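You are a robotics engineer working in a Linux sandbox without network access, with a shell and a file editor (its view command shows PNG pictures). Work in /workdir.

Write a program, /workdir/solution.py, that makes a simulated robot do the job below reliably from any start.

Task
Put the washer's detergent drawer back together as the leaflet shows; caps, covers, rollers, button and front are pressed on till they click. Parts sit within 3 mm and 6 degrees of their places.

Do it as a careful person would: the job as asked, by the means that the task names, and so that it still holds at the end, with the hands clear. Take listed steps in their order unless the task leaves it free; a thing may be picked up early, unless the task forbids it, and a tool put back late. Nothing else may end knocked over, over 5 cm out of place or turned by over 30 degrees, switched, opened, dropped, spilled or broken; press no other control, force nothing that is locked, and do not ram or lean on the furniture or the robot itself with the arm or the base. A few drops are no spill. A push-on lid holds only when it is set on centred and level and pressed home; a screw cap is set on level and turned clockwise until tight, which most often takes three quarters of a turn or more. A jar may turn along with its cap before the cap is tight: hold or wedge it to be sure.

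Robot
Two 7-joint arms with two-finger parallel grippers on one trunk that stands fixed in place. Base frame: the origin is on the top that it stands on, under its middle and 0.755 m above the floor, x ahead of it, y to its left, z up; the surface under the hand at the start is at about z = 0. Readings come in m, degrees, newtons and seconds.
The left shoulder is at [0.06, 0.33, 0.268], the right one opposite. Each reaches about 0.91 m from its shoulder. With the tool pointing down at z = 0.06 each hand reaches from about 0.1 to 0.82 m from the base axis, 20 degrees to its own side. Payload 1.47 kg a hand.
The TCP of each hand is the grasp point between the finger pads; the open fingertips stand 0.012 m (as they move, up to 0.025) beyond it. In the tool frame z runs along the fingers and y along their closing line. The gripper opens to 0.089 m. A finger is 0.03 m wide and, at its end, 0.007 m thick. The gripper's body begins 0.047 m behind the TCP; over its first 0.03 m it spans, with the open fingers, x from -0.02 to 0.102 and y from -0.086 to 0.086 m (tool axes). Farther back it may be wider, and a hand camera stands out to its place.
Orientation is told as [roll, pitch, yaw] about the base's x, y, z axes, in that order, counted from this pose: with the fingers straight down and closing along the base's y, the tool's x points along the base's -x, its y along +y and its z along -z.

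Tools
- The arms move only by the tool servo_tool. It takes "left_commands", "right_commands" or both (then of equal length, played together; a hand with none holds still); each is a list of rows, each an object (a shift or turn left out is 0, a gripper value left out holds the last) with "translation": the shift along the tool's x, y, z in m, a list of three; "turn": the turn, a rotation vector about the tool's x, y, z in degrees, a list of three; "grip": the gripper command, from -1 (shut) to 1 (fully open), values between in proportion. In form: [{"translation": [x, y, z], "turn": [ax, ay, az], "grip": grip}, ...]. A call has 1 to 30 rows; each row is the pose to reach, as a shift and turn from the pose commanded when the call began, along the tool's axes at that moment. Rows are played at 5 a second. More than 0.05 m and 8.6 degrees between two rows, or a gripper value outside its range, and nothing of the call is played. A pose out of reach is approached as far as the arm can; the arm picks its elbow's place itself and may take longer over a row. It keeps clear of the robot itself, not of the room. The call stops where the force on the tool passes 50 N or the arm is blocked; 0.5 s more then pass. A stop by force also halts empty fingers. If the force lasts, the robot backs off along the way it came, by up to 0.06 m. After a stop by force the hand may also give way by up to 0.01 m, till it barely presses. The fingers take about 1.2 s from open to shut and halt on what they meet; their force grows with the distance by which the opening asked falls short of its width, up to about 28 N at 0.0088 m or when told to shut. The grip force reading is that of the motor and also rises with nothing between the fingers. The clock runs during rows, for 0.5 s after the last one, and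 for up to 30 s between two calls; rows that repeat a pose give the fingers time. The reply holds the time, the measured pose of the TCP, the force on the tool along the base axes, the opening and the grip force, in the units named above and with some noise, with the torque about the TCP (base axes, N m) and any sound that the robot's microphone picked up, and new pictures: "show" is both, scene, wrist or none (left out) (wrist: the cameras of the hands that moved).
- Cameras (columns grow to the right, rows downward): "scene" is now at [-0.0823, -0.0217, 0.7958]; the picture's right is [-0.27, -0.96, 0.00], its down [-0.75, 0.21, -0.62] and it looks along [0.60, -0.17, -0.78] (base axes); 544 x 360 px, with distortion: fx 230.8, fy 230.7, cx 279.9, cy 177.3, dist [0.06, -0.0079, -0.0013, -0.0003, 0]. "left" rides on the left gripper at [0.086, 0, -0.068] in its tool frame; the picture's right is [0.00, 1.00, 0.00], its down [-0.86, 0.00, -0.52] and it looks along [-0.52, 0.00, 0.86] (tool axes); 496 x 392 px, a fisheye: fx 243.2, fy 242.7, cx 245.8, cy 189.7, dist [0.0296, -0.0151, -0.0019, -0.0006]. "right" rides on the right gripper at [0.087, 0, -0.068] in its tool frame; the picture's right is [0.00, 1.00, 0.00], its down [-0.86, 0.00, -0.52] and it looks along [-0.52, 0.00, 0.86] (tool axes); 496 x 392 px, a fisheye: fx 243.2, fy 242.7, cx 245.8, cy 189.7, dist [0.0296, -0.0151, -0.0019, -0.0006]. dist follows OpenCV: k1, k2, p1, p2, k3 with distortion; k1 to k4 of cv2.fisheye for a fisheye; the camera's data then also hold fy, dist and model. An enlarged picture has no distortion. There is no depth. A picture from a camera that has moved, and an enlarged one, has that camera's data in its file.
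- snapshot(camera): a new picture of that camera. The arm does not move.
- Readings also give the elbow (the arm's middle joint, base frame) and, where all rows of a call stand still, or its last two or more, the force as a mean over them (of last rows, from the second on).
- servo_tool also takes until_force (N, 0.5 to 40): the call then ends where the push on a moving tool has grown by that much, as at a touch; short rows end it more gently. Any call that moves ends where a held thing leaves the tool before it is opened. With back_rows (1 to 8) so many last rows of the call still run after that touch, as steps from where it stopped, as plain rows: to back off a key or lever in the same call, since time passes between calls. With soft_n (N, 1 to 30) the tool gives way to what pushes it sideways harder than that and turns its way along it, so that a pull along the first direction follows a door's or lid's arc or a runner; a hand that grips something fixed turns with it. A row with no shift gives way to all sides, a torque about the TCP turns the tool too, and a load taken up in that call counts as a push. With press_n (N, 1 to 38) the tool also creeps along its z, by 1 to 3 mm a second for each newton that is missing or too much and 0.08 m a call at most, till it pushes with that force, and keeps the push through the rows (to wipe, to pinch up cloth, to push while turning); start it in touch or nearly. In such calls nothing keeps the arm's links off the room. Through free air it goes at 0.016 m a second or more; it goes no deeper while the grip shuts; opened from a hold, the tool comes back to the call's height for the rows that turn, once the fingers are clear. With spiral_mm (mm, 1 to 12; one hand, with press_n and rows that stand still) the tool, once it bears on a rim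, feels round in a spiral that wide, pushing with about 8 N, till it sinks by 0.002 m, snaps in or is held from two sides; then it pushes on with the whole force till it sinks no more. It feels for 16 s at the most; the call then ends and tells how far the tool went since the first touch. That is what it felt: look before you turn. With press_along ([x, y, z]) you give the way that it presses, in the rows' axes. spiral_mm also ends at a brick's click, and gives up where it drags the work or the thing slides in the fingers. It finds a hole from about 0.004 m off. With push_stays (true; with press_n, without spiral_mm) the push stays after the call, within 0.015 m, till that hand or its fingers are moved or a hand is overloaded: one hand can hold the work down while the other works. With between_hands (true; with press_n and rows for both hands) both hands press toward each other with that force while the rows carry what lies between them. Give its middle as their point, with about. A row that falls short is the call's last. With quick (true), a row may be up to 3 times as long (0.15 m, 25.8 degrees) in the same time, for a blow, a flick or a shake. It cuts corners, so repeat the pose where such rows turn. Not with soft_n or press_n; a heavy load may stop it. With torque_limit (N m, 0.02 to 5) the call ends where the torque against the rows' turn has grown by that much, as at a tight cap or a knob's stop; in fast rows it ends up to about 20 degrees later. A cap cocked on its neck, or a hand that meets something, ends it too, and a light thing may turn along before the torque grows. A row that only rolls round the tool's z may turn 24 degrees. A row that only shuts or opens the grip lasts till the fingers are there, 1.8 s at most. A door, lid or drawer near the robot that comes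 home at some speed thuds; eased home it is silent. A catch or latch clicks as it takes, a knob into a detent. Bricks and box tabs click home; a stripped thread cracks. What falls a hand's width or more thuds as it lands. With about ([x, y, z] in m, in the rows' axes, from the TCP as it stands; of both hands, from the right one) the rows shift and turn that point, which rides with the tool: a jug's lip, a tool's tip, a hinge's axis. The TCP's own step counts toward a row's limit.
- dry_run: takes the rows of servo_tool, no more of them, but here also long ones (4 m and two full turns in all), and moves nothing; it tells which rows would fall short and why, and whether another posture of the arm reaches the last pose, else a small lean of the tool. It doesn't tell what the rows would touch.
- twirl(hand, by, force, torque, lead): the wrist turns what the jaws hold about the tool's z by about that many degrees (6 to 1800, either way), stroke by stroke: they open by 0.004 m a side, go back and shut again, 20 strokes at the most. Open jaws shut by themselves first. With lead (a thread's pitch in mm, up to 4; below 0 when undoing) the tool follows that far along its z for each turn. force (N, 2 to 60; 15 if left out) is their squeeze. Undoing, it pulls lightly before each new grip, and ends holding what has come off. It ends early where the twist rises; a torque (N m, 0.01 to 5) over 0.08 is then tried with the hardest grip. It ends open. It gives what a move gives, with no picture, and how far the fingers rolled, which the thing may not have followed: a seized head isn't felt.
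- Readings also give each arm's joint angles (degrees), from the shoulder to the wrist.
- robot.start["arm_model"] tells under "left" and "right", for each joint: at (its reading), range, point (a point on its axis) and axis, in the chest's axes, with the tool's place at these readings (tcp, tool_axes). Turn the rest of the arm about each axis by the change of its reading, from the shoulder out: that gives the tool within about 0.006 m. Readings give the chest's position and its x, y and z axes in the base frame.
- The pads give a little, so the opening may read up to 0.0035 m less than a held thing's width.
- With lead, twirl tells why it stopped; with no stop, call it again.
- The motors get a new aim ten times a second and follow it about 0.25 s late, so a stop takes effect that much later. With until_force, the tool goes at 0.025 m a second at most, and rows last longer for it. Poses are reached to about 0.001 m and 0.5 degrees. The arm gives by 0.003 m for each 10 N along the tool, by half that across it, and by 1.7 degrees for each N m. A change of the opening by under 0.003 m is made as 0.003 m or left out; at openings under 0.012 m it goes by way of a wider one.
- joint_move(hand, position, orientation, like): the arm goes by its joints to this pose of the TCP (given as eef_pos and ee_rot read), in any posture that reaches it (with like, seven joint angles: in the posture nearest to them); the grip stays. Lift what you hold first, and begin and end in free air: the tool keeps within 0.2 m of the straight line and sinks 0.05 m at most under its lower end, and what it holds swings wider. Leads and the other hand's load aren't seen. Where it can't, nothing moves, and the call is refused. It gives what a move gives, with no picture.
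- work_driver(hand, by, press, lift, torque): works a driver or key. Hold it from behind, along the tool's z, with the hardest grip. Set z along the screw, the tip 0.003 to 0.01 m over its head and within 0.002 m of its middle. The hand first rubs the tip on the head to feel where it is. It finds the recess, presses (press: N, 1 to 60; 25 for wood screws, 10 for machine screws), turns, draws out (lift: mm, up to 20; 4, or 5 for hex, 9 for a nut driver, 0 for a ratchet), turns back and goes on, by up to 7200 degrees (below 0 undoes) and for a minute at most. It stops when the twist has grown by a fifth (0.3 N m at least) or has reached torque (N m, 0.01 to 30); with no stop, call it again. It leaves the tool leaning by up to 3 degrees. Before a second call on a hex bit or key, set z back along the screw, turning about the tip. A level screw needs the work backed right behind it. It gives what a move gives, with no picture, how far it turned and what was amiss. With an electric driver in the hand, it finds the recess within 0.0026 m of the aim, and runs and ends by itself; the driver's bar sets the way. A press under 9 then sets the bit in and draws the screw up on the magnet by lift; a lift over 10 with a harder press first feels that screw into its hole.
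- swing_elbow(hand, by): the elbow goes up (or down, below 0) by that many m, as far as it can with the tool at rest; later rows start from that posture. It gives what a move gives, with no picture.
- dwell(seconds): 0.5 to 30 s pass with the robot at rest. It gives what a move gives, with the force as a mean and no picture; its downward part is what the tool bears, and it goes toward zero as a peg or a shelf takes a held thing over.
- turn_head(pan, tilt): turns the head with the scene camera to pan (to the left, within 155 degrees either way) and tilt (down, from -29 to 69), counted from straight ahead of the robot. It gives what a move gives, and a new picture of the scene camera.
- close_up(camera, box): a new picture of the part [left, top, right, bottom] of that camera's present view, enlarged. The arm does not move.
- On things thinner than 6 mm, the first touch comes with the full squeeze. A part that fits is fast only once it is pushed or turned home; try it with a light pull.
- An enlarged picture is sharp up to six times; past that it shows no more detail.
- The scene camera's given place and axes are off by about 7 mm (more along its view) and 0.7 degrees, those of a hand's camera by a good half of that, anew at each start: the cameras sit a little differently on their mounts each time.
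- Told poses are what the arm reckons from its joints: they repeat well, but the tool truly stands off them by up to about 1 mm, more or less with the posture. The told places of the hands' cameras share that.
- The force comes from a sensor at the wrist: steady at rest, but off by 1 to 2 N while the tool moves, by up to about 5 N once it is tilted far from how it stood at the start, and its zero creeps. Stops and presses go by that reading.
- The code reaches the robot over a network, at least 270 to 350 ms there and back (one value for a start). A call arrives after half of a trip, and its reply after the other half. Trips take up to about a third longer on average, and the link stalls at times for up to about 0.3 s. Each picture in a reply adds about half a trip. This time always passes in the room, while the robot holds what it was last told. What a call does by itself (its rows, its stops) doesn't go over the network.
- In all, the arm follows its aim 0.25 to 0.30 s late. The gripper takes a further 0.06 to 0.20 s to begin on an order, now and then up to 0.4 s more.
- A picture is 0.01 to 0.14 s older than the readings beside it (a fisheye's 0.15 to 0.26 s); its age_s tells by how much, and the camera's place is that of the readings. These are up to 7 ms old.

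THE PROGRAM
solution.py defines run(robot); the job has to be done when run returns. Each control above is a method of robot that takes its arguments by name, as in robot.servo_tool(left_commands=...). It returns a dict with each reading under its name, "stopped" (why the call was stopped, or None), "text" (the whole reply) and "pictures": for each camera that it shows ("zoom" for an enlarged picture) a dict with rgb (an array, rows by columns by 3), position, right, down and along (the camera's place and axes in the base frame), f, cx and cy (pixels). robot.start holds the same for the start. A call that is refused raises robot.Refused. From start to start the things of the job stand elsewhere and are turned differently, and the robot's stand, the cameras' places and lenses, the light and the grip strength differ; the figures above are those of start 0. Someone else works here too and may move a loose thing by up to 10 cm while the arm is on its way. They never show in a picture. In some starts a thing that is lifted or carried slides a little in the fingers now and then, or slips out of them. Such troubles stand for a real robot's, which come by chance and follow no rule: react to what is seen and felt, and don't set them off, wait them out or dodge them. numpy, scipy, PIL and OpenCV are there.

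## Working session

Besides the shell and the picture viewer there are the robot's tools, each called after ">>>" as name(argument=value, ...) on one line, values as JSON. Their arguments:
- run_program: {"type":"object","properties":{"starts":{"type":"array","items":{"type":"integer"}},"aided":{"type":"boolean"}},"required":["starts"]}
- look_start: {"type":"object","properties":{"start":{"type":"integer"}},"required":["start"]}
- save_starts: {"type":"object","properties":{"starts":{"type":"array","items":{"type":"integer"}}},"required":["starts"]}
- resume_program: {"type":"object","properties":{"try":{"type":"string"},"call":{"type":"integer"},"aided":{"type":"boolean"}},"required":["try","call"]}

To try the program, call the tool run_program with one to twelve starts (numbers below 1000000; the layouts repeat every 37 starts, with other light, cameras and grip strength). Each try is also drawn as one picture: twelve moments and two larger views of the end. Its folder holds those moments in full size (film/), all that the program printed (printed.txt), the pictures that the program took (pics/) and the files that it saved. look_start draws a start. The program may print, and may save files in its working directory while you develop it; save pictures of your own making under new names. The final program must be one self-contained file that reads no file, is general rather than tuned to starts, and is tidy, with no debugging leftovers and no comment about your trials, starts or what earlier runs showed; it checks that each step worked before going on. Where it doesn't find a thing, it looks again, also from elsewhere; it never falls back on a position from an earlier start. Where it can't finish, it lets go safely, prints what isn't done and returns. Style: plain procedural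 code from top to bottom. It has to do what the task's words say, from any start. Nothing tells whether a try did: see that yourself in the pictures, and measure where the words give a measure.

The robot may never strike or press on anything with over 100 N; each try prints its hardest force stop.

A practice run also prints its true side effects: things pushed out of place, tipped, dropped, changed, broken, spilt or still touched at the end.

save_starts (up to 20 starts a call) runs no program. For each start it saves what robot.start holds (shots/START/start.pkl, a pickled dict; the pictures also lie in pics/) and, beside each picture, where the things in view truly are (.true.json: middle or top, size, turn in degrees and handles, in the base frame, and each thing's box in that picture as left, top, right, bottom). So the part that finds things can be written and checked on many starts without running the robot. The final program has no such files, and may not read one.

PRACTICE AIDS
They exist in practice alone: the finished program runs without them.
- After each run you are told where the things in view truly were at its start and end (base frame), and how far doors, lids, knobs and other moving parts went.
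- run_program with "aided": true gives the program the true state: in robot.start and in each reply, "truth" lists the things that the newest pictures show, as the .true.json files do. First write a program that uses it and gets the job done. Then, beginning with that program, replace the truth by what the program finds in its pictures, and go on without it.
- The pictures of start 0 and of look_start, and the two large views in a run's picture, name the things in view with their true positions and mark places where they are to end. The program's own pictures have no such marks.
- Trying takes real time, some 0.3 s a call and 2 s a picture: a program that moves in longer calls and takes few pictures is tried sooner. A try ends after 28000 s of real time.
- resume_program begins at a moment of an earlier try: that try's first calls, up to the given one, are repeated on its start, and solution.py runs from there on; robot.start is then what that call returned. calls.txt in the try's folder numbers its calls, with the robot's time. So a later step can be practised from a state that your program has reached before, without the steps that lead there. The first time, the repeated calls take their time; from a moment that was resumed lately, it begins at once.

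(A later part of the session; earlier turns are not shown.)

```bash
cd /workdir; cat src/e_finding.py src/f_plans.py
```

```text
# ---------------------------------------------------------------------------------- finding

SEEN = 0.4      # the least support with which a thing counts as seen
SWEEP = [np.array([530, y, 20.0]) for y in (-200, -490, 90)]    # where the camera is aimed to cover the table


def refit(name, views, slack, basis=None):
    one = things[name]
    return fit(one["shape"], one["colour"], one["pose"], views, slack, basis, others(name))


def search_upright(name, views, within):
    """Poses at which the thing may stand, each with its support in the views, the best first."""
    shape, colour, repeat = (things[name][key] for key in ("shape", "colour", "repeat"))
    around, large = others(name, *riders(name)), shape["radius"] > 120
    turns = [spin(yaw) for yaw in range(0, repeat or 1, 5 if shape["radius"] > 80 else 10)]
    poses = candidates(shape, colour, views[0], [shape["middle"][2] + (0 if large else 4)], lambda sight: turns, [0], around, within, 6)
    if repeat == 360:
        poses += [pose @ about(shape["middle"], spin(180)) for pose in poses[:2]]
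    found = []
    for pose in poses:
        pose, seen = fit(shape, colour, pose, views[:1], [5, 5, 5, 0.5, 0.5, 3] if large else [3, 3, 0, 0, 0, 5 * bool(repeat)], others=around)
        also = [fit(shape, colour, pose, [view], [2, 2, 0, 0, 0, bool(repeat)], others=around)[1] for view in views[1:]]
        found.append((pose, np.mean([seen] + also)))
    return sorted(found, key=lambda entry: -entry[1])


def search_tumbled(name, views, heights, within):
    """Poses at which the part may lie in any way, each with its support in the views, the best first."""
    shape, colour, repeat = (things[name][key] for key in ("shape", "colour", "repeat"))
    around = others(name)
    sides = [np.sin(np.radians(polar)) * bearing(azimuth) + np.cos(np.radians(polar)) * Z for polar in range(0, 181, 18)
             for azimuth in (steps(0, repeat, 20 / max(0.01, np.sin(np.radians(polar)))) if repeat else [0])]
    poses = candidates(shape, colour, views[0], heights, lambda sight: [aligning(side, sight) for side in sides],
                       np.arange(0, 360, 12), around, within, 16)
    found = []
    for pose in poses:
        for seen_in, slack in (views[:1], [3, 3, 8, 8, 8, 5]), (views, [1, 1, 12, 3, 3, 2]), (views, [1.5, 1.5, 1.5, 4, 4, 4]):
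            middle = carry(pose, shape["middle"])
            pose, seen = fit(shape, colour, pose, seen_in, slack, frame(middle) @ aligning(Z, middle - eye_pose(views[0])[:3, 3]), around)
        found.append((pose, seen))
    return sorted(found, key=lambda entry: -entry[1])


def recess_shows(pose, views):
    """Above 0 if the views show the front's dark recess where this pose has it, below 0 if they show none there."""
    evidence = 0
    for view in views:
        shades = []
        for spots in [(11, y, 20) for y in range(-42, 43, 6)], [(11, y, 20) for y in (-78, -70, -62, 62, 70, 78)]:
            spots = carry(pose, spots)
            columns, rows = project(view, spots[in_sight(view, spots, others("front"))]).astype(int).T
            shades.append(smooth(view)[rows, columns].mean(1))
        if min(map(len, shades)) >= 3 and angle_between(pose[:3, 0], eye_pose(view)[:3, 3] - carry(pose, (11, 0, 20))) < 80:
            evidence += 0.8 - np.median(shades[0]) / np.median(shades[1])
    return evidence


def right_way_round(name, pose, views):
    """Of the pose and those half a turn from it, which look much alike, the one that the views bear out, and its support."""
    shape, colour = things[name]["shape"], things[name]["colour"]
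    poses = sorted((pose @ about(shape["middle"], frame(turn=180 * axis)) for axis in (0 * X, X, Y, Z)), key=tilt_of)
    if shape is FRONT:
        poses = [max(poses, key=lambda one: recess_shows(one, views))]
    found = [fit(shape, colour, one, views, [1.5, 1.5, 1.5, 2, 2, 2], others=others(name)) for one in poses]
    return max(found, key=lambda entry: (entry[1] - 0.25) * sum(len(outline(shape, entry[0], view, others(name))[0]) for view in views))


def best(found):
    return max(found, key=lambda entry: entry[1], default=(None, 0))


def possible(name, pose):
    """Whether the part can lie so: not in the table, nor where another of its shape is."""
    shape = things[name]["shape"]
    return carry(pose, shape["skin"])[:, 2].min() > -6 and not any(
        other is shape and norm(carry(place, shape["middle"]) - carry(pose, shape["middle"])) < 6 for other, place in others(name))


def recognise(name, views, within, sure):
    """The part's best pose in the circle and its support. The search ends with a support that is sure."""
    one, around = things[name], others(name)
    guesses = [one["pose"], seat(name) if things[one["host"]]["pose"] is not None else None]
    found = [fit(one["shape"], one["colour"], pose, views, [2, 2, 2, 2, 2, 2], others=around) for pose in guesses if pose is not None]
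    found = [entry for entry in found if possible(name, entry[0])]
    if best(found)[1] < sure:
        found += [fit(one["shape"], one["colour"], pose, views, [1.5, 1.5, 1.5, 2, 2, 2], others=around)
                  for pose, _ in search_upright(name, views, within)[:3]]
    for first, heights in (0, [12, 34]), (1, [20, 56]), (2, [8, 42]):
        if first < len(views) and best(found)[1] < (min(sure, 0.55) if first else sure):
            found += search_tumbled(name, views[first:] + views[:first], heights, within)
    pose, seen = best([entry for entry in found if possible(name, entry[0])])
    if seen > SEEN / 2 and one["repeat"] == 360:
        pose, seen = right_way_round(name, pose, views)
    note(name, "recognised", round(seen, 2), sorted((round(entry[1], 2) for entry in found), reverse=True)[:5])
    return (settled(name, pose), seen) if seen > 0 else (None, 0)


def views_of(point, radius, distance, slant, count=3):
    """Close-ups of the ball around the point from so many sides."""
    views, around = [], obstacles(held.get("name"))
    for yaws in (180, 150, 210), (270, 300, 240, 320), (90, 60, 120, 40):
        poses = [aloft(viewpoint(point, distance, outward(HAND, point) + yaw, slant - lean / 2, lean)) for lean in (0, 20, 40) for yaw in yaws]
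        poses = [pose for pose in poses if reaches(HAND, pose) and clearance(pose, FULL_WIDTH, around) > 8]
        if poses and len(views) < count:
            travel(poses[0], width=None if held else FULL_WIDTH)
            views.append(look(HAND, point, radius))
    return views


def inspect(name, point, radius):
    """Looks closely for the part around the point, and at its neighbours there. Returns whether it is there."""
    one, point = things[name], np.r_[point[:2], 20]
    views = views_of(point, radius + one["shape"]["radius"], 215, 28)
    if not views:
        return False
    last, one["pose"] = one["pose"], None
    for other, neighbour in things.items():
        if neighbour["host"] and neighbour["pose"] is not None and not neighbour["fitted"] and norm(centre(other) - point) < radius + 30:
            pose, seen = recognise(other, views, (centre(other), 60), 0.5)
            if seen > SEEN:
                neighbour["pose"] = pose
    one["pose"] = last
    pose, seen = recognise(name, views, (point, radius), 0.9)
    one["pose"] = pose if seen > SEEN else None
    note(name, "inspected", point.round(), round(seen, 2), off_truth(name), draw=(views[0], [name]))
    return seen > SEEN


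def find(name):
    """Looks for the part where it was last, then around there, then all over the table."""
    spots = list(SWEEP)
    if things[name]["pose"] is not None:
        last = centre(name)
        if inspect(name, last, 70):
            return
        spots = [np.r_[last[:2], 20]] + sorted(spots, key=lambda spot: norm(spot - last))
    for spot in spots + [spot + shift for shift in (130 * X, -130 * X) for spot in SWEEP] + [SWEEP[1] - 200 * Y, SWEEP[2] + 150 * Y]:
        views = views_of(spot, 230, 330, 22, 2)
        pose, seen = recognise(name, views, (spot, 230), 0.6) if views else (None, 0)
        if seen > 0.7 * SEEN:
            things[name]["pose"] = pose
            if inspect(name, centre(name), 35):
                return
    raise RuntimeError("it is nowhere to be seen")


def find_drawer():
    """Looks for the drawer, from high above the table. Returns the views that show it."""
    for spot in SWEEP:
        travel(aloft(viewpoint(spot, 400, outward(HAND, spot) + 170, 8, 0)))
        views = [look(HAND, spot, 300)]
        pose, seen = best(search_upright("drawer", views, (spot, 300)))
        note("drawer found", round(seen, 2))
        if seen > SEEN:
            set_pose("drawer", pose)
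            return views
    raise RuntimeError("the drawer is nowhere to be seen")


def follow_drawer(views, slack=2):
    """Notes where the views show the drawer now. Returns whether they show it."""
    pose, seen = refit("drawer", views, [slack, slack, 0.4, 0.15, 0.15, slack / 2])
    note("drawer", round(seen, 2), delta(things["drawer"]["pose"], pose))
    if seen > SEEN:
        set_pose("drawer", pose)
    return seen > SEEN


def calibrate(camera, views, drawer_slack, lens_slack):
    """Finds how the camera sits on its mount from views of the drawer. Returns the drawer's support then."""
    lens, pose, around = lenses[camera], things["drawer"]["pose"], others("drawer")
    shift = max(1, 1.3 * lens_slack[0], np.radians(lens_slack[3]) * norm(eye_pose(views[0])[:3, 3] - pose[:3, 3]))
    matches = [match(DRAWER, refit("drawer", [view], [shift] * 3 + [lens_slack[3]] * 3)[0], view, around, 2.5) for view in views]
    if drawer_slack:
        pose = frame(pose[:3, 3] * [1, 1, 0], yaw_of(pose) * Z)
    for scatter in 6, 1, 0.7:
        basis = frame(pose[:3, 3])
        twist = solve(pose, views, matches, drawer_slack * LEVEL, basis, scatter, lens_slack)
        pose = nudged(basis, twist[:6]) @ pose
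        lens["correction"] = lens["correction"] @ frame(twist[6:9], twist[9:])
        matches = [match(DRAWER, pose, view, around, 2.5) for view in views]
    set_pose("drawer", pose)
    return support(DRAWER, "white", pose, views, around)


def balance(view):
    """Takes the camera's colour cast from the drawer, which is grey."""
    pixels = project(view, carry(things["drawer"]["pose"], DRAWER["skin"] * [0.7, 0.7, 0] + 30 * Z))
    columns, rows = np.round(pixels[in_picture(view, pixels)]).astype(int).T
    colours = smooth(view)[rows, columns]
    lenses[view["camera"]]["white"] = np.median(colours / colours.mean(1, keepdims=True), 0)
    for colour in COLOURS:
        view.pop(colour, None)


def head_view(point):
    """A close-up of the head's camera, lined up with the drawer as the hand's camera has it, in a list; none if the drawer is hidden."""
    view, before = look("scene", point, 100), lenses["scene"]["correction"]
    seen = calibrate("scene", [view], 0, [0, 0, 0, 0.15, 0.15, 0])
    note("head", round(seen, 2), delta(before, lenses["scene"]["correction"]))
    if seen > SEEN:
        return [view]
    lenses["scene"]["correction"] = before
    return []


def calibrate_cameras():
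    """Measures the drawer from all sides, and with it the hand's and the head's camera."""
    for _ in range(3):
        views = find_drawer()
        for yaw, slant, lean, distance in (250, 25, 0, 300), (180, 5, -15, 230), (110, 25, 0, 300), (150, 35, 12, 250):
            pose = viewpoint(centre("drawer"), distance, yaw, slant, lean)
            if reaches(HAND, pose):
                travel(pose)
                views.insert(0, look(HAND, centre("drawer"), 150))
        lenses[HAND]["correction"] = lenses["scene"]["correction"] = np.eye(4)
        seen = calibrate(HAND, views, 20, [5, 5, 5, 0.6, 0.6, 0.6])
        note("calibrated", round(seen, 2), delta(np.eye(4), lenses[HAND]["correction"]), off_truth("drawer"))
        if min(support(DRAWER, "white", things["drawer"]["pose"], [view]) for view in views) > 0.8 * SEEN:
            balance(views[len(views) // 2])
            travel(viewpoint(SWEEP[1], 330, 160, 22))
            view = look("scene", centre("drawer"), 150)
            seen = calibrate("scene", [view], 0, [7, 7, 12, 0.7, 0.7, 0.7])
            note("head", round(seen, 2), delta(np.eye(4), lenses["scene"]["correction"]))
            balance(view)
            return
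    raise RuntimeError("the drawer can't be measured")


def survey(names):
    """Finds the trays, the parts that stand on them, and the holders in which the dividers stand."""
    zones = []
    for spot in SWEEP[1:]:
        views, tray = views_of(spot, 220, 330, 22, 2), f"tray {len(zones)}"
        things[tray] = thing(TRAY, "green", 180)
        pose, seen = best(search_upright(tray, views, (spot, 200)))
        if seen > SEEN / 2:
            things[tray]["pose"] = frame(pose[:3, 3] * [1, 1, 0], yaw_of(pose) * Z)
        note(tray, round(seen, 2), pose[:3, 3].round(), round(yaw_of(pose)))
        zones.append((views, (spot, 220)))
    for name in sorted(names, key=lambda name: (-things[name]["shape"]["radius"], things[name]["colour"] == "grey")):
        pose, seen, views = best([(None, 0, [])] + [(pose, seen, views) for views, within in zones for pose, seen in search_upright(name, views, within)
                                                    if possible(name, pose) and floor_at(pose[:3, 3]) > 4])
        if seen > SEEN:
            things[name]["pose"] = settled(name, right_way_round(name, pose, views)[0] if name == "front" else pose)
            if "divider" in name:
                things["holder of " + name] = dict(thing(HOLDER, "green", 180), pose=things[name]["pose"])
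        note(name, round(seen, 2), off_truth(name))
    for views, _ in zones:
        note(draw=(views[0], list(things)))


# ---------------------------------------------------------------------------------- planning


def roomy(width):
    """The least opening at which the fingers pass a thing of this width."""
    return max(12, width + 6)


def floor_under(pose, width):
    """The height of the higher of the floors under the two fingertips."""
    return max(floor_at(carry(pose, (0, side * (width / 2 + 4), fingertip(width)))) for side in (-1, 1))


def take_cost(name, take, width, around, own):
    """How awkward it is to take the part at this tool pose; None if it can't be done."""
    if not (reaches(HAND, take) and reaches(HAND, raised(take, 100))):
        return None
    if clearance(take, width + 1, own) < 0 or clearance(take, roomy(width), own) < 0:
        return None
    room = clearance(take, roomy(width), around)
    way = (raised(drawn_back(take, 28), height) for height in (0, 20, 45))
    if room < 0.5 or any(clearance(pose, roomy(width), np.vstack([around, own])) < 0.5 for pose in way):
        return None
    return max(0, 6 - room) + 8 * sum(offset(take, missed) < 25 for missed in things[name]["missed"]) + twist_cost(take)


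def twist_cost(pose):
    """How far the wrist is from the middle of its ranges."""
    return abs(stance(HAND, pose)[6] - outward(HAND, pose[:3, 3]) - 180) / 90 + lean_of(pose) / 25


def surroundings(name):
    """Points on the things near the part, and on the part itself."""
    around = obstacles(name)
    return around[norm(around - centre(name), axis=1) < 400], carry(things[name]["pose"], things[name]["shape"]["skin"])


def usual_holds(name):
    """Ways to take the part from above by its proper grip: cost, hold and width."""
    one, points = things[name], surroundings(name)
    tips, yaw, width = one["grip"]
    for turn in range(0, 360, 180 if one["repeat"] else 15):
        for shift in (-4, 4) if one["shape"] is ROLLER else (0,):
            hold = tool_pose(tips, yaw + turn) @ frame((shift, 0, -fingertip(width)))
            take = one["pose"] @ hold
            if lean_of(take) < 40 and lowest(take, width) > floor_under(take, width) + 0.5:
                cost = take_cost(name, take, width, *points)
                if cost is not None:
                    yield cost, hold, width


def pinch_holds(name):
    """All other ways to take the part as it lies: cost, hold and width."""
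    one, points = things[name], surroundings(name)
    for axis, corners in one["pinches"]:
        corners, spans = np.array(corners), [steps(low, high, 1) for low, high in zip(*corners)]
        width, spans[axis] = np.ptp(corners[:, axis]), [corners[:, axis].mean()]
        face = np.stack(np.meshgrid(*spans), -1).reshape(-1, 3)
        for turn in range(0, 360, 30 if axis == 1 and not one["repeat"] else 360):
            pose = one["pose"] @ spin(turn)
            for closing in pose[:3, axis] * [[1], [-1]][:2 if one["repeat"] or axis == 2 else 1]:
                if abs(closing[2]) < (0.7 if one["repeat"] or axis == 2 else 0.3):
                    attitude, down = np.eye(4), unit(closing[2] * closing - Z)
                    attitude[:3, :3] = np.c_[np.cross(closing, down), closing, down]
                    for lean in 0, 15, -15, 25, -25, 35, -35, 45, 55, 65:
                        yield from pinches_along(name, attitude @ frame(turn=lean * Y), carry(pose, face), width, points)


def pinches_along(name, attitude, face, width, points):
    """For a few lines of approach at this attitude of the tool, the deepest pinch on the face: cost, hold and width."""
    across, sideways, along = (face @ attitude[:3, :3]).T
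    for line in across.mean() + np.array([0, -1, 1, -2, 2]) * max(6.5, np.ptp(across) / 5):
        between = np.abs(across - line) < 14.5
        if not between.any():
            continue
        for depth in 22, 14, 8, 4:
            take = attitude @ frame((line, sideways[0], along[between].min() + depth - fingertip(width)))
            take = drawn_back(take, max(0, floor_under(take, width) + 0.4 - min(lowest(take, width), lowest(take, roomy(width)))) / -take[2, 2])
            pad = face[between & (along < take[:3, 3] @ take[:3, 2] + fingertip(width))]
            cost = take_cost(name, take, width, *points) if len(pad) >= 5 else None
            if cost is not None:
                lever = norm(pad.mean(0) - centre(name)) * things[name]["shape"]["radius"] / 1200
                yield cost + 12 / np.sqrt(len(pad)) + lever, inv(things[name]["pose"]) @ take, width
                break


def release_height(name, put, width, around):
    """How far over its seat the fingers have to let the part go; None if they can't bring it far enough."""
    heights = range(0, max(1, things[name]["entry"] - 14), 2) if things[name]["shape"] is not FRONT else [0]
    return next((height for height in heights if all(clearance(raised(put, height + more), roomy(width), around) > 1 for more in (0, 15))), None)


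def fitting_plan(name, holds):
    """The best of the holds with which the part can be fitted: hold, width, and its turn on its seat. None if there is none."""
    one, target, around, options = things[name], seat(name), obstacles(name), []
    for cost, hold, width in holds:
        for turned in (spin(turn) for turn in range(0, 360, one["repeat"] or 15)):
            put = target @ turned @ hold
            if lean_of(put) < (46 if one["gape"] is None else 27) and reaches(HAND, put) and reaches(HAND, raised(put, 80)):
                swing = abs(stance(HAND, put)[6] - stance(HAND, one["pose"] @ hold)[6])
                options.append((cost + twist_cost(put) + lean_of(put) / 15 + swing / 120, hold, width, turned))
    plans = []
    for cost, hold, width, turned in sorted(options, key=lambda option: option[0])[:1500]:
        if plans and cost > min(plan[0] for plan in plans):
            break
        put = target @ turned @ hold
        short = release_height(name, put, width, around)
        if short is not None:
            plans.append((cost + short / 5 + 2 * max(0, 2.5 - clearance(raised(put, short), roomy(width), around)), hold, width, turned))
    return min(plans, key=lambda plan: plan[0])[1:] if plans else None


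def ways_to_rest(name, hold, width):
    """How the part can be set down from this hold: cost and its pose with the floor at z = 0. The nearer to upright, the cheaper."""
    shape = things[name]["shape"]
    for upward, turns, give in things[name]["rests"]:
        pose = aligning(upward, Z) @ frame(-shape["middle"])
        lean = lean_of(pose @ hold)
        tilt = min(give, max(0, lean - 25))
        pose = frame(turn=tilt * unit(np.cross((pose @ hold)[:3, 2], -Z))) @ pose
        pose = raised(pose, -carry(pose, shape["skin"])[:, 2].min())
        if lean - tilt < 66 and lowest(pose @ hold, roomy(width)) > 0.3:
            yield 30 * turns + (lean - tilt) / 12 + tilt / 8, pose


def free_spots(name):
    """Places on the trays and between them, the nearest and roomiest first, and a search tree of what stands around."""
    trays = [pose for shape, pose in others() if shape is TRAY] + [things["drawer"]["pose"]]
    corners = np.vstack([carry(pose, [(x, y, 0) for x in (-100, 100) for y in (-115, 115)]) for pose in trays])
    spots = np.stack(np.meshgrid(*[steps(low, high, 20) for low, high in zip(corners.min(0), corners.max(0))]), -1).reshape(-1, 3)
    spots = spots[(np.abs(carry(inv(trays[-1]), spots)) > [130, 80, 1]).any(1)]
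    tree = cKDTree(obstacles(name)[:, :2])
    room = tree.query(spots[:, :2])[0]
    order = np.argsort(norm(spots - centre(name), axis=1) / 8 - np.minimum(room, 75))
    chosen = []
    for spot in spots[order][room[order] > 30]:
        if reaches(HAND, tool_pose(spot + 120 * Z, outward(HAND, spot) + 180)) and all(norm(spot - other) > 45 for other in chosen):
            chosen.append(spot)
    return [spot + floor_at(spot) * Z for spot in chosen[:24]], tree


def place_to_rest(name, hold, width, resting, spots, tree, around):
    """The part's pose on the best free spot at which it can be set down in this way; None if there is none."""
    one, options = things[name], []
    before = stance(HAND, one["pose"] @ hold)[6]
    for rank, spot in enumerate(spots):
        for pose in (frame(spot, yaw * Z) @ resting for yaw in range(0, 360, 30)):
            put = pose @ hold
            if reaches(HAND, put) and reaches(HAND, raised(put, 100)):
                pointing_away = max(0, pose[:3, 2] @ bearing(outward(HAND, spot)))
                options.append((rank / 5 + twist_cost(put) + abs(stance(HAND, put)[6] - before) / 90 + 4 * pointing_away, pose))
    for _, pose in sorted(options, key=lambda option: option[0]):
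        if tree.query(carry(pose, one["shape"]["skin"][::5])[:, :2])[0].min() > 14 and all(
                clearance(drawn_back(pose @ hold, back), width + 14, around) > 5 for back in (0, 28)):
            return pose
    return None


def resting_plans(name, holds):
    """Ways to take the part and set it down nearer to upright, the best first: hold, width and its pose then."""
    options = [(cost + more, hold, width, resting) for cost, hold, width in holds for more, resting in ways_to_rest(name, hold, width)]
    spots, tree = free_spots(name)
    around, hopeless = obstacles(name), []
    for _, hold, width, resting in sorted(options, key=lambda option: option[0]):
        if len(hopeless) < 40 and all(offset(resting @ hold, other) > 12 for other in hopeless):
            pose = place_to_rest(name, hold, width, resting, spots, tree, around)
            if pose is not None:
                yield hold, width, pose
            hopeless.append(resting @ hold)
```

```bash
cd /workdir; cat src/g_handling.py; cat dev/x_log.py; ls runs | tail -5; for r in runs/021*; do echo == $r; cut -c1-260 $r/log.txt | head -70; done
```

```text
# ---------------------------------------------------------------------------------- handling


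def take(name, hold, width):
    """Measures the part from close by, grips it and lifts it."""
    one, around = things[name], obstacles(name)
    hover = drawn_back(one["pose"] @ hold, 28)
    aside = [aloft(raised(hover, 22) @ frame(side * 60 * Y)) for side in (-1, 1)]
    aside = [pose for pose in sorted(aside, key=lambda pose: norm(pose[:3, 3] - SHOULDER[HAND]))
             if reaches(HAND, pose) and clearance(pose, 70, around) > 5]
    hover = raised(hover, 22) if clearance(raised(hover, 22), 70, around) > 5 else aloft(hover)
    views = []
    for pose in aside[:1] + [hover]:
        travel(pose, width=70)
        views.append(look(HAND, centre(name), one["shape"]["radius"] + 25))
    pose, seen = refit(name, views, [3, 3, 0.5, 0.7, 0.7, 2.5])
    note(name, "seen", round(seen, 2), delta(one["pose"], pose), off_truth(name), stance(HAND, pose @ hold).round(), width, draw=(views[0], [name]))
    if seen < SEEN or apart(one["shape"], pose, one["pose"]) > 12:
        raise RuntimeError("it isn't where it was")
    one["pose"] = settled(name, pose)
    grip = one["pose"] @ hold
    one["missed"].append(grip)
    gape = max(14, width + 12) if clearance(grip, width + 12, around) > 1.5 else roomy(width)
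    set_fingers(HAND, gape)
    on_floor = lowest(grip, width) < floor_under(grip, width) + 1.2
    touched = go(drawn_back(grip, 28), pace=10, rest=0, until_force=8) or go(raised(grip, 2 * on_floor), pace=5, until_force=5)
    if on_floor and not touched:
        touched = go(raised(grip, -5), pace=1.5, until_force=2.5)
    note(name, "down", touched, on_floor, delta(grip, tool(HAND)))
    if touched and offset(grip, tool(HAND)) > 4.5:
        go(drawn_back(aims[HAND], 20), pace=10)
        raise RuntimeError("the hand has met something on its way down")
    set_fingers(HAND, width - 5)
    note(name, "gripped", opening(HAND), force(HAND))
    if abs(opening(HAND) - width) > 2:
        set_fingers(HAND, gape)
        go(drawn_back(aims[HAND], 20), pace=10)
        raise RuntimeError("the fingers haven't got it properly")
    one["missed"].pop()
    held.update(name=name, hold=inv(one["pose"]) @ tool(HAND), width=opening(HAND))
    go(aloft(aims[HAND]), pace=10, rest=0)


def let_go():
    width = held["width"]
    held.clear()
    set_fingers(HAND, roomy(width))
    go(drawn_back(aims[HAND], 28), pace=10, rest=0)


def set_down(pose):
    """Lowers the held part to this pose, till it touches, and lets it go."""
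    put = pose @ held["hold"]
    travel(raised(put, 20))
    touched = go(raised(put, -10), pace=2.5, until_force=2.5)
    note(held["name"], "set down", touched, delta(put, tool(HAND)), stance(HAND, put).round(), round(tilt_of(pose)))
    let_go()


def set_right(name, holds):
    """Sets the part down on a free spot, upright or a quarter turn nearer to that."""
    for hold, width, pose in resting_plans(name, holds):
        grip, put = things[name]["pose"] @ hold, pose @ hold
        if passable(HAND, aloft(grip), grip, raised(grip, 110), raised(put, 110), put):
            take(name, hold, width)
            set_down(pose)
            return
    raise RuntimeError("there is no way to take it as it lies")


def measure_at_seat(name):
    """Measures the host and the held part in the same pictures. Returns whether they show the drawer."""
    one, host = things[name], things[name]["host"]
    views = [look(HAND, seat(name)[:3, 3] + one["entry"] * Z, 110), look(HAND, centre(name) - 8 * Z, one["shape"]["radius"] + 22)]
    if not follow_drawer(views):
        return False
    if host != "drawer":
        pose, seen = refit(host, views, [0.7, 0.5, 0.3, 0.2, 0.2, 0.5])
        note(host, round(seen, 2), delta(seat(host), pose))
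        if seen > SEEN:
            set_pose(host, pose)
    views = views[1:] + head_view((centre(name) + centre("drawer")) / 2)
    basis = tool(HAND) @ frame(15 * Z)
    found = [refit(name, views, [2.5 * slide, 0.7, 2 * slide, 0.2, 2.5 * slide, 0.15], basis) for slide in (1, 3.5)]
    pose, seen = found[found[1][1] > found[0][1] + 0.04]
    note(name, "in hand", [round(entry[1], 2) for entry in found], delta(basis, pose @ inv(one["pose"]) @ basis), draw=(views[-1], [name]))
    if seen > 0.7 * SEEN:
        one["pose"], held["hold"] = pose, inv(pose) @ tool(HAND)
    return True


def enter(name, turned, spread):
    """Feels the held part into the mouth of its seat, up to spread mm off. Returns its pose at the seat, or None."""
    one, hold, depth = things[name], turned @ held["hold"], 4.5
    heel, entry = one["heel"], one["entry"]
    if heel:
        shifts = [side * spread * Y for side in (0, 0.35, -0.35, 0.7, -0.7)]
        tipped = frame((heel - 2.5, 0, 0), (6 if heel > 40 else 10) * Y) @ frame(-heel * X)
    else:
        shifts, tipped = [0 * X] + [spread * bearing(angle + 20 * spread) for angle in range(0, 360, 60)], np.eye(4)
    if one["shape"] is FRONT and go(*[raised(seat(name) @ frame(2 * X) @ hold, entry + more) for more in (15, 7)], pace=4, until_force=4):
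        return None
    for shift in shifts:
        target = seat(name) @ frame(shift)
        put = target @ tipped @ hold
        if go(raised(put, entry + 5), raised(put, entry + 2), pace=5, rest=0, until_force=6):
            return None
        go(raised(put, entry - depth), pace=1.5, until_force=3 if heel or one["shape"] is FRONT else 7)
        note(name, "enter", np.round(shift, 1), delta(raised(target @ tipped, entry), tool(HAND) @ inv(hold)), force(HAND))
        if tool(HAND)[2, 3] - put[2, 3] < entry - depth + 1.8:
            if heel:
                target = target @ frame(1.2 * X)
                go(raised(target @ frame(2.5 * X) @ tipped @ hold, entry - depth + 0.7), pace=2, rest=0)
                go(raised(target @ hold, entry - depth + 0.7), pace=1.5, until_force=5)
                note(name, "level", delta(raised(target, entry), tool(HAND) @ inv(hold)), force(HAND))
            return target @ turned
        go(raised(aims[HAND], 4), pace=4, rest=0)
    return None


def insert(name, turned):
    """Carries the held part to its seat, puts it in and lets it go."""
    one = things[name]
    rim = things[one["host"]]["shape"]["boxes"][1, 1, 2] - one["seat"][2, 3]
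    for spread in 1.5, 2.2, 2.8:
        travel(aloft(seat(name) @ turned @ held["hold"]))
        if not follow_drawer([look(HAND, seat(name)[:3, 3] + one["entry"] * Z, 130)], 4):
            find_drawer()
            continue
        travel(raised(seat(name) @ turned @ held["hold"], max(one["entry"], rim, 20) + 12))
        if not measure_at_seat(name):
            continue
        short = release_height(name, seat(name) @ turned @ held["hold"], held["width"], obstacles(name))
        if short is None:
            raise RuntimeError("it has slid too far in the fingers")
        target, clicks = enter(name, turned, spread), link["clicks"]
        if target is not None:
            put = raised(target @ held["hold"], short)
            for push in 6, 12:
                go(raised(put, 0 if short else -1.5), pace=3, until_force=push)
                note(name, "in", short, delta(put, tool(HAND)), force(HAND))
                if tool(HAND)[2, 3] - put[2, 3] < 3.5:
                    let_go()
                    one["pose"], one["clicked"] = seat(name) @ turned, link["clicks"] > clicks
                    return
        go(aloft(aims[HAND]), pace=6, rest=0)
    raise RuntimeError("it doesn't go in")


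def press(name):
    """Presses on the part with the fingertips, ever harder, till it clicks."""
    one, gape = things[name], things[name]["gape"]
    spot = carry(seat(name), (-4 * bool(gape), 0, one["shape"]["skin"][:, 2].max() + fingertip(gape)))
    top = min((tool_pose(spot, yaw_of(seat(name)) + yaw + 90 * (not gape)) for yaw in (0, 180)), key=twist_cost)
    travel(raised(top, 16), width=None)
    set_fingers(HAND, gape)
    clicks, idle = link["clicks"], force(HAND)
    touched = go(raised(top, -5), pace=2.5, until_force=3)
    proud = tool(HAND)[2, 3] - top[2, 3]
    note(name, "touch", touched, round(proud, 1))
    top = raised(top, proud)
    if touched and proud < 6:
        for _ in range(14):
            push = force(HAND) - idle
            if link["clicks"] > clicks or push[2] > 40.5:
                break
            # The arm gives under the push, upward and away from its shoulder; the command makes up for both.
            give = min(6, 43 - push[2]) * (0.55 * Z + 0.28 * bearing(outward(HAND, spot)))
            shift = (0.7 * (top[:3, 3] - tool(HAND)[:3, 3]) + 0.15 * push) * [1, 1, 0] - give
            go(frame(shift) @ about(aims[HAND][:3, 3], frame(turn=0.7 * turn_of(top @ inv(tool(HAND))))) @ aims[HAND], pace=2.5, rest=2)
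            note(name, "press", (force(HAND) - idle).round(1), (tool(HAND)[:3, 3] - top[:3, 3]).round(1), link["clicks"] - clicks)
    go(top, raised(top, 25), pace=8, rest=0)
    if link["clicks"] == clicks:
        raise RuntimeError("it hasn't clicked")
    one["clicked"] = True


def check(name):
    """Makes sure by sight that the part sits in its place."""
    here = aloft(aims[HAND])
    travel(min((here @ frame(side * 35 * Y) for side in (-1, 1)), key=lambda pose: norm(pose[:3, 3] - SHOULDER[HAND])), width=70)
    views = [look(HAND, centre(name), things[name]["shape"]["radius"] + 50)]
    if not follow_drawer(views):
        raise RuntimeError("the drawer isn't where it was")
    things[name]["pose"], seen = refit(name, views + head_view(centre(name)), [1, 1, 3, 1, 1, 1])
    note(name, "after", round(seen, 2), delta(seat(name), things[name]["pose"]), off_truth(name), draw=(views[0], [name]))
    if seen < SEEN or not at_seat(name):
        raise RuntimeError("it isn't seen in its place")


def withdraw():
    """After a mishap: brings the hand up over all parts, and sets down what it still holds."""
    ask("dwell", seconds=0.5)
    if held and abs(opening(HAND) - held["width"]) > 1.5:
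        held.clear()
    go(aloft(aims[HAND]), pace=10)
    if held:
        for _, _, pose in resting_plans(held["name"], [(0, held["hold"], held["width"])]):
            set_down(pose)
            return
        go(raised(aims[HAND], -overhead(aims[HAND])), pace=4, until_force=3)
        let_go()


def fit_part(name):
    """Fits the part, looking for it anew after each mishap. Returns whether that has worked."""
    one, in_doubt = things[name], things[name]["pose"] is None
    for _ in range(12):
        try:
            if in_doubt:
                withdraw()
                if not follow_drawer(views_of(centre("drawer"), 150, 260, 15, 1), 4):
                    find_drawer()
                find(name)
            in_doubt = True
            if not at_seat(name):
                one["clicked"] = False
                plan = fitting_plan(name, usual_holds(name))
                holds = [] if plan else list(pinch_holds(name))
                plan = plan or fitting_plan(name, holds)
                note(name, "plan", plan is not None, len(holds))
                if plan is None:
                    set_right(name, holds)
                    continue
                take(name, *plan[:2])
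                insert(name, plan[2])
            if one["gape"] is not None and not one["clicked"]:
                press(name)
            check(name)
            one["fitted"] = True
            return True
        except (RuntimeError, link["robot"].Refused) as mishap:
            print(f"{name}: {mishap}")
            note("MISHAP", name, mishap, tool(HAND)[:3, 3].round())
            in_doubt = True
    return False


# ---- development only
import pickle as _pickle, re as _re, traceback as _tb
_LOG=open('log.txt','w'); _N=[0]; _CALLS=[]
_NAMES={'detergent drawer':'drawer','liquid gate':'teal divider','powder baffle':'grey divider','prewash divider':'red divider','bleach cup':'yellow cup','softener cup':'blue cup','yellow siphon cap':'yellow cap','blue siphon cap':'blue cap','yellow cup cover':'yellow cover','blue cup cover':'blue cover','guide roller':'roller','release button':'button','drawer front panel':'front','detergent drawer leaflet':'stand'}
_TRUTH={}
def delta(a,b):
    d=inv(a)@b; return '['+' '.join('%.1f'%v for v in np.r_[d[:3,3],turn_of(d)])+']'
def off_truth(name):
    c=[t for k,t in _TRUTH.items() if _NAMES.get(t['name'])==name.replace('left ','').replace('right ','')]
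    if not c or things[name]['pose'] is None: return '?'
    t=min(c,key=lambda t:norm(np.array(t['centre'])*1000-centre(name)))
    return 'off %s yaw %.1f tilt %s'%((centre(name)-np.array(t['centre'])*1000).round(1).tolist(),(yaw_of(things[name]['pose'])-t['yaw']+180)%180-90,t['tilt'])
def note(*a,reply=None,draw=None,hand='right'):
    s=' '.join(str(round(float(x),2) if isinstance(x,float) else x) for x in a).replace('np.float64','')
    if reply is not None:
        extra=[l for l in reply['text'].split('\n') if not _re.match(r'(time_s|left[_ ]|right[_ ]|chest |head pan)',l)]
        s+=' F%s w%.1f/%.1f '%(reply.get(hand+'_contact_force'),1000*reply['left_width'],1000*reply['right_width'])+' '.join(e.replace('the force on the tool changed by as much as was asked; the commanded pose now lies on the row\'s line, as far along as the tool got','UF') for e in extra)
    if draw is not None:
        v,names=draw; im=v['rgb'].copy()
        for k,n in enumerate(names):
            if things[n]['pose'] is not None:
                for u in outline(things[n]['shape'],things[n]['pose'],v,others(n))[1].round().astype(int): im[u[1],u[0]]=((255,0,255),(0,255,255))[k%2]
        _N[0]+=1; cv2.imwrite('d%03d.png'%_N[0],im[...,::-1]); s+=' <d%d>'%_N[0]
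    _LOG.write('%d %.0f %s\n'%(len(_CALLS),link['time_s'],s)); _LOG.flush()
_ask=ask
def ask(name,**k):
    try: r=_ask(name,**k)
    except Exception as e:
        _CALLS.append((name,k,e.args)); raise
    _CALLS.append((name,k,r))
    for t in r.get('truth') or []:
        key=t['name']
        if key=='guide roller': key+=str(sum(1 for u in r['truth'][:r['truth'].index(t)] if u['name']==key))
        _TRUTH[key]=t
    if r.get('stopped') and 'as much as was asked' not in str(r['stopped']): _LOG.write('%d STOP %s\n'%(len(_CALLS),r['stopped']))
    for l in r['text'].split('\n'):
        if _re.search('sound|heard|short',l): _LOG.write('%d TEXT %s\n'%(len(_CALLS),l[:200]))
    return r
_run=run
def run(robot):
    try: _run(robot)
    except Exception:
        _LOG.write(_tb.format_exc()); raise
    finally:
        _LOG.flush(); _pickle.dump((dict(robot.start),_CALLS,_FITS),open('calls.pkl','wb'))
_FITS=[]
_refit=refit
def refit(name,views,slack,basis=None):
    pose,seen=_refit(name,views,slack,basis)
    if name!='drawer' and 'lenses' in globals():
        _FITS.append(dict(call=len(_CALLS),name=name,pose=pose,seen=seen,held=bool(held),views=[{k:v[k] for k in('rgb','f','centre','told','camera','robot')} for v in views],
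          lenses={c:{k:l[k].copy() for k in('correction','white')} for c,l in lenses.items()},poses={n:t['pose'] for n,t in things.items()}))
    return pose,seen
019_start3
020_start3
021_start22
021_start3
021_start7
== runs/021_start22
6 12 leaflet [0.99, 0.99, 0.99, 0.99, 0.99] (array([ 455., -168.,  117.]), array([ 14., -44.,  36.])) <d1>
7 21 left beside [323.  60. 140.  27. -36.   0. 128.] [-2.9 2.0 1.6 0.2 -0.1 0.3]
8 26 right beside [ 642. -350.  149.   27.  -36.    0.  128.] [-1.0 0.3 -0.1 -0.3 -0.2 -0.1]
10 34 touched -0.25
10 34 carry 1.4 -0.3 [ 455. -168.  117.] [-1.1  0.8  0.2] [-0.2  0.5  1.4] [(1.2), (0.8)]
11 37 carry 3.5 -1.5 [ 455. -168.  117.] [-2.2  2.6 -0.1] [ 1.8 -0.5  0.8] [(1.2), (2.0)]
12 39 carry 5.6 -2.4 [ 455. -168.  117.] [-3.4  4.6 -0.9] [ 2.7 -2.2  0.5] [(2.0), (3.2)]
13 41 carry 6.7 -3.1 [ 455. -168.  117.] [-4.4  5.6  1.7] [ 2.7 -3.2  1.6] [(2.0), (4.5)]
14 43 carry 6.8 -3.6 [ 455. -168.  117.] [-4.5  5.7  1.6] [ 2.8 -3.2  1.5] [(2.4), (5.0)]
15 45 carry 7.8 -4.1 [ 455. -168.  117.] [-5.2  6.3  0. ] [ 3.9 -3.9  1.1] [(3.1), (5.4)]
16 47 carry 8.3 -4.4 [ 455. -168.  142.] [-4.8  6.6 -1.8] [ 4.5 -4.6  0.2] [(4.3), (6.0)]
17 49 carry 8.6 -4.7 [ 455. -168.  172.] [-5.2  6.7 -2. ] [ 4.6 -4.8  0. ] [(4.2), (6.3)]
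18 52 carry 9.6 -4.9 [ 455. -168.  202.] [-5.9  7.4 -1.9] [ 5.3 -5.5  0.2] [(4.6), (6.6)]
19 54 carry 9.5 -4.9 [ 455. -168.  232.] [-5.9  7.4 -1.8] [ 5.4 -5.4  0.2] [(4.4), (7.0)]
20 56 carry 9.4 -5.0 [ 436. -162.  250.] [-4.2  8.6 -1.7] [ 3.5 -6.3  0.1] [(4.7), (6.7)]
21 58 carry 9.2 -5.1 [ 418. -156.  267.] [-2.   9.2 -1.7] [ 1.5 -6.8 -0.2] [(6.0), (5.9)]
22 60 carry 9.7 -5.2 [ 400. -150.  285.] [-0.3 10.1 -1.7] [-0.3 -7.5 -0.1] [(6.7), (6.0)]
23 62 carry 11.5 -5.2 [ 400. -150.  285.] [-0.6 11.3 -2.1] [ 0.2 -9.9 -0.1] [(6.3), (5.8)]
24 64 carry 10.0 -5.0 [ 400. -150.  285.] [-1.1  9.3 -1.6] [ 0.8 -8.9 -0.9] [(5.9), (5.5)]
25 66 carry 9.8 -5.0 [ 400. -150.  285.] [-0.7  8.8 -1.6] [ 0.7 -9.  -1.1] [(4.9), (6.2)]
26 68 carry 10.1 -5.0 [ 400. -150.  285.] [-0.4  9.  -1.3] [ 0.4 -9.3 -1.3] [(5.0), (6.3)]
27 70 carry 10.9 -5.0 [ 400. -150.  285.] [-0.5  9.9 -1.1] [  0.7 -10.   -1.3] [(4.9), (6.2)]
28 73 carry 11.3 -4.9 [ 400. -150.  285.] [ 0.  10.6 -0.8] [  0.3 -10.2  -0.8] [(4.8), (6.2)]
29 75 carry 11.0 -4.7 [ 362. -150.  271.] [ 0.1 10.3 -0.6] [ 0.3 -9.8 -1. ] [(4.8), (5.5)]
30 77 carry 10.6 -4.5 [ 323. -150.  257.] [ 0.2  9.9 -1. ] [ 0.2 -9.4 -0.7] [(4.1), (5.6)]
31 79 carry 10.6 -4.4 [ 285. -150.  243.] [ 0.1  9.8 -0.8] [ 0.3 -9.5 -0.9] [(4.2), (5.5)]
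32 81 carry 11.6 -4.3 [ 285. -150.  203.] [-0.1 10.9 -0.8] [  0.3 -10.4  -0.8] [(4.4), (5.4)]
34 86 stood True [ 285. -150.  138.] [0.6 1.3 0.1] [-0.3 -1.5  0.3]
40 105 leaflet [0.82, 0.83, 0.82, 0.82, 0.81] (array([ 138., -238.,   89.]), array([  5., -33.,   2.])) <d2>
41 116 left beside [163.  22. 125.   5. -33.   0.  92.] [-0.2 0.7 0.2 -0.2 -0.0 -0.1]
42 122 right beside [ 194. -496.   92.    5.  -33.    0.   92.] [-1.2 0.9 0.1 0.1 -0.1 -0.0]
44 TEXT right hand out of reach, approached as far as the arm can: row 8 (row 8: joint 4 at its end (1 is at the shoulder); short by 0.005 m and 0.0 degrees)
44 129 touched -12.0
48 142 leaflet [0.94, 0.93, 0.9, 0.96, 0.36] (array([ 153., -236.,   65.]), array([  4., -29.,   1.])) <d3>
49 STOP stopped in row 24 (left hand): the force on the tool passed its limit at 74 N (the readings are from after the stop); the commanded pose is now the measured one
53 163 leaflet [0.36, 0.42, 0.45, 0.46, 0.47] (array([ 423., -219.,  128.]), array([  8., -22.,   6.])) <d4>
54 173 left beside [436.  41. 168.   9. -22.   0.  96.] [-0.3 1.4 1.7 -0.4 -0.3 0.0]
55 178 right beside [ 498. -472.  111.    9.  -22.    0.   96.] [-0.1 0.4 -0.7 -0.1 0.1 0.1]
57 187 touched -12.0
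62 202 leaflet [0.86, 0.42, 0.43, 0.48, 0.47] (array([ 259., -145.,  134.]), array([-3., 60.,  4.])) <d5>
== runs/021_start3
5 11 leaflet [0.99, 0.89, 0.99, 0.99, 0.99] (array([ 405., -146.,  128.]), array([ 12., -44.,  16.])) <d1>
6 22 left beside [355. 108. 177.  18. -42.   0. 107.] [-1.0 1.4 -0.4 -0.2 -0.1 0.2]
7 27 right beside [ 525. -381.  134.   18.  -42.    0.  107.] [-0.4 1.0 0.2 -0.2 0.1 -0.0]
9 35 touched 0.28
9 35 carry 0.8 0.3 [ 405. -146.  128.] [0.3 1.5 0.2] [ 0.  -0.1  0.4] [(1.7), (2.2)]
10 37 carry 3.3 -0.9 [ 405. -146.  128.] [-0.9  3.2 -0.2] [ 0.4 -3.  -1.9] [(1.8), (2.6)]
11 40 carry 4.7 -1.9 [ 405. -146.  128.] [-1.1  4.7  0.2] [ 0.5 -4.3 -2. ] [(2.7), (3.2)]
12 42 carry 6.3 -2.7 [ 405. -146.  128.] [-1.5  6.4  1.2] [ 0.6 -5.7 -1.8] [(3.8), (3.8)]
13 44 carry 6.4 -3.3 [ 405. -146.  128.] [-1.4  6.5  1.1] [ 0.7 -5.9 -1.7] [(4.4), (4.3)]
14 46 carry 7.9 -3.8 [ 405. -146.  128.] [-1.7  7.8  0.7] [ 1.1 -7.5 -2.3] [(5.0), (4.8)]
15 48 carry 8.6 -4.1 [ 405. -146.  153.] [-1.8  8.5  0. ] [ 1.1 -8.2 -3. ] [(5.5), (4.7)]
16 50 carry 8.1 -4.3 [ 405. -146.  183.] [-1.7  8.   0.1] [ 0.7 -7.9 -3. ] [(5.4), (5.2)]
17 52 carry 9.2 -4.6 [ 405. -146.  213.] [-1.7  8.9  0.2] [ 1.2 -9.1 -3. ] [(5.6), (5.6)]
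18 54 carry 9.6 -4.7 [ 405. -146.  243.] [-1.6  9.5  0.1] [ 1.2 -9.3 -3.4] [(5.4), (5.4)]
19 57 carry 10.0 -4.8 [ 403. -148.  264.] [-0.1 10.  -0.1] [ -0.3 -10.   -3. ] [(6.4), (5.0)]
20 59 carry 9.0 -4.8 [ 400. -150.  285.] [ 1.3  9.1 -0.5] [-1.8 -8.8 -2.5] [(6.9), (4.9)]
21 61 carry 9.6 -5.0 [ 400. -150.  285.] [ 1.4  9.5 -0.9] [-2.2 -9.6 -1.6] [(6.4), (4.7)]
22 63 carry 9.1 -5.0 [ 400. -150.  285.] [ 1.6  9.1 -1.5] [-2.  -9.  -1.3] [(6.7), (4.4)]
23 65 carry 8.6 -5.2 [ 400. -150.  285.] [ 1.6  8.7 -1.8] [-1.4 -8.5 -0.9] [(6.4), (5.0)]
24 67 carry 8.9 -5.4 [ 400. -150.  285.] [ 1.3  8.8 -2.5] [-1.5 -8.9 -0.2] [(6.6), (5.2)]
25 69 carry 10.0 -5.5 [ 400. -150.  285.] [ 1.   9.9 -3. ] [ -1.1 -10.1   0.4] [(6.8), (5.6)]
26 71 carry 11.4 -5.5 [ 400. -150.  285.] [ 0.7 11.2 -3.6] [ -0.7 -11.5   0.8] [(7.4), (5.0)]
27 74 carry 10.6 -5.3 [ 362. -150.  271.] [ 0.5 10.4 -3.3] [ -0.6 -10.7   0.7] [(7.2), (4.9)]
28 76 carry 11.3 -5.2 [ 323. -150.  257.] [ 0.7 11.1 -3.6] [ -0.5 -11.4   0.7] [(7.2), (4.8)]
29 78 carry 10.6 -5.0 [ 285. -150.  243.] [ 1.3 11.2 -3.2] [ 3.3 -9.9  2.4] [(7.0), (4.7)]
30 80 carry 10.1 -4.9 [ 285. -150.  203.] [ 0.5  9.9 -3.5] [  0.1 -10.2   1.4] [(6.0), (4.9)]
32 84 stood True [ 285. -150.  152.] [-0.1  0.1 -0.3] [ 0.3 -0.6  0.3]
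38 103 leaflet [0.44, 0.54, 0.44, 0.45, 0.51] (array([ 402., -130.,   93.]), array([  5., -39.,  11.])) <d2>
39 113 left beside [387. 131. 122.   9. -39.   0. 102.] [-0.6 0.6 0.2 -0.2 0.2 -0.0]
40 119 right beside [ 494. -377.  113.    9.  -39.    0.  102.] [-0.4 0.7 -0.2 -0.2 -0.0 -0.1]
41 STOP stopped in row 6 (right hand): the arm was blocked (forearm on something outside); the commanded pose is now the measured one
45 134 leaflet [0.38, 0.42, 0.38, 0.39, 0.46] (array([ 376., -126.,  121.]), array([  8., -38.,  13.])) <d3>
46 144 left beside [346. 134. 158.  12. -37.   0. 104.] [0.0 -0.2 0.5 -0.1 0.1 -0.1]
47 150 right beside [ 481. -368.  132.   12.  -37.    0.  104.] [-0.1 0.8 0.1 -0.0 -0.2 -0.1]
49 159 touched -12.0
53 171 leaflet [0.35, 0.54, 0.33, 0.34, 0.63] (array([ 112., -245.,  107.]), array([ -3., -30.,   5.])) <d4>
54 STOP stopped in row 25 (left hand): the force on the tool passed its limit at 60 N (the readings are from after the stop); the commanded pose is now the measured one
54 TEXT left hand out of reach, approached as far as the arm can: row 24 (row 24: the arm would meet the robot's body; short by 0.029 m and 0.0 degrees)
59 194 leaflet [0.84, 0.28, 0.42, 0.5, 0.31] (array([ 233., -153.,  134.]), array([-6., 60., 11.])) <d5>
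== runs/021_start7
6 11 leaflet [1.0, 1.0, 1.0, 1.0, 1.0] (array([ 644., -237.,  117.]), array([  4., -30.,  14.])) <d1>
7 22 left beside [621.  26. 137.   8. -29.   0. 104.] [-0.4 0.4 1.1 -0.0 0.1 -0.1]
8 27 right beside [ 747. -479.  133.    8.  -29.    0.  104.] [-2.4 -0.6 -0.4 0.1 0.1 -0.4]
10 35 touched 0.04
10 35 carry 0.6 0.0 [ 644. -237.  117.] [-0.3  0.2 -0.2] [-0.6 -0.4 -1.4] [(1.4), (0.6)]
11 37 carry 2.3 -1.2 [ 644. -237.  117.] [-0.5  2.5  0.3] [-0.3 -1.5 -1.3] [(1.7), (1.6)]
12 40 carry 4.5 -2.3 [ 644. -237.  117.] [-1.8  4.3  1. ] [ 1.3 -3.4 -1.5] [(2.3), (3.1)]
13 42 carry 5.7 -3.1 [ 644. -237.  117.] [-2.7  5.9  1.7] [ 1.2 -4.  -1.5] [(3.0), (4.1)]
14 44 carry 6.0 -3.8 [ 644. -237.  117.] [-2.5  5.9  1.6] [ 0.8 -4.8 -1.5] [(3.4), (4.9)]
15 46 carry 7.5 -4.4 [ 644. -237.  117.] [-3.1  7.3  1.9] [ 2.3 -6.1 -1.9] [(4.1), (6.0)]
16 48 carry 6.1 -4.8 [ 644. -237.  142.] [-1.7  5.9 -1.8] [ 1.1 -5.3 -2.6] [(6.1), (6.2)]
17 50 carry 7.4 -5.3 [ 644. -237.  172.] [-2.1  7.1 -1.7] [ 1.6 -6.4 -2.4] [(5.9), (7.1)]
18 52 carry 8.4 -5.7 [ 644. -237.  202.] [-2.4  8.1 -1.9] [ 2.1 -7.4 -2.3] [(6.8), (7.7)]
19 54 carry 8.3 -6.0 [ 644. -237.  232.] [-2.3  8.1 -2. ] [ 2.  -7.2 -2.4] [(6.8), (8.3)]
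20 56 carry 9.0 -6.2 [ 603. -222.  241.] [-2.4  8.7 -1.7] [ 2.1 -7.9 -2. ] [(6.9), (8.4)]
21 58 carry 8.9 -6.4 [ 562. -208.  250.] [-2.   8.6 -1.9] [ 1.6 -8.  -2.3] [(7.7), (7.4)]
22 60 carry 10.4 -6.5 [ 522. -193.  259.] [-2.2 10.2 -2. ] [ 2.  -9.4 -2.3] [(8.3), (7.0)]
23 62 carry 10.9 -6.5 [ 481. -179.  267.] [-0.9 10.7 -1.7] [  0.4 -10.2  -2.3] [(8.6), (6.6)]
24 64 carry 11.8 -6.4 [ 441. -164.  276.] [-0.3 11.7 -2. ] [  0.4 -11.   -2. ] [(7.8), (6.8)]
25 66 carry 13.9 -6.1 [ 400. -150.  285.] [-0.1 13.8 -1.9] [ -0.3 -13.2  -2.5] [(8.9), (5.8)]
26 68 carry 11.1 -5.5 [ 400. -150.  285.] [-0.1 10.8 -1.5] [  0.3 -10.6  -1.8] [(6.2), (5.8)]
27 70 carry 10.9 -5.3 [ 400. -150.  285.] [-0.4 10.5 -1.5] [  0.2 -10.5  -1.4] [(5.6), (5.8)]
28 72 carry 10.1 -5.2 [ 400. -150.  285.] [ 0.1  9.4 -1.4] [  0.4 -10.   -0.6] [(5.1), (5.6)]
29 74 carry 10.5 -5.2 [ 400. -150.  285.] [-0.1  9.7 -1.5] [  0.1 -10.6  -0.6] [(5.0), (5.8)]
30 76 carry 11.0 -5.1 [ 400. -150.  285.] [ 0.2 10.  -1.6] [  0.  -11.1  -0.3] [(4.9), (5.6)]
31 78 carry 11.8 -5.0 [ 400. -150.  285.] [ 0.1 10.6 -1.8] [  0.  -12.2  -0.4] [(4.6), (5.8)]
32 80 carry 10.5 -4.7 [ 362. -150.  271.] [ 0.2  9.6 -1.6] [  0.1 -10.6  -0.3] [(4.8), (5.2)]
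33 82 carry 11.5 -4.6 [ 323. -150.  257.] [ 0.2 10.5 -1.6] [ -0.3 -11.7  -0.4] [(5.0), (5.0)]
34 84 carry 11.8 -4.4 [ 285. -150.  243.] [ 0.  10.8 -1.5] [ -0.3 -12.   -0.4] [(4.9), (5.0)]
35 86 carry 10.2 -4.1 [ 285. -150.  203.] [ 0.1  9.2 -1.7] [ -0.2 -10.4  -0.5] [(4.1), (4.5)]
37 90 stood True [ 285. -150.  149.] [ 0.2  0.7 -0.2] [ 1.2 -3.3  0.7]
43 109 leaflet [0.7, 0.68, 0.65, 0.66, 0.48] (array([861., -71., 105.]), array([ -2., -25.,  -1.])) <d2>
44 TEXT left hand out of reach, approached as far as the arm can: row 14 (row 14: the arm is stretched; short by 0.033 m and 5.0 degrees)
44 117 left beside [911. 188. 113.  -2. -25.   0.  89.] [-63.7 11.1 -189.8 -5.6 -1.0 -21.2]
45 TEXT right hand out of reach, approached as far as the arm can: row 13 (row 13: the arm is stretched; short by 0.031 m and 6.0 degrees)
45 121 right beside [ 898. -331.  124.   -2.  -25.    0.   89.] [38.8 -4.4 -166.0 -4.7 -0.8 -17.7]
```

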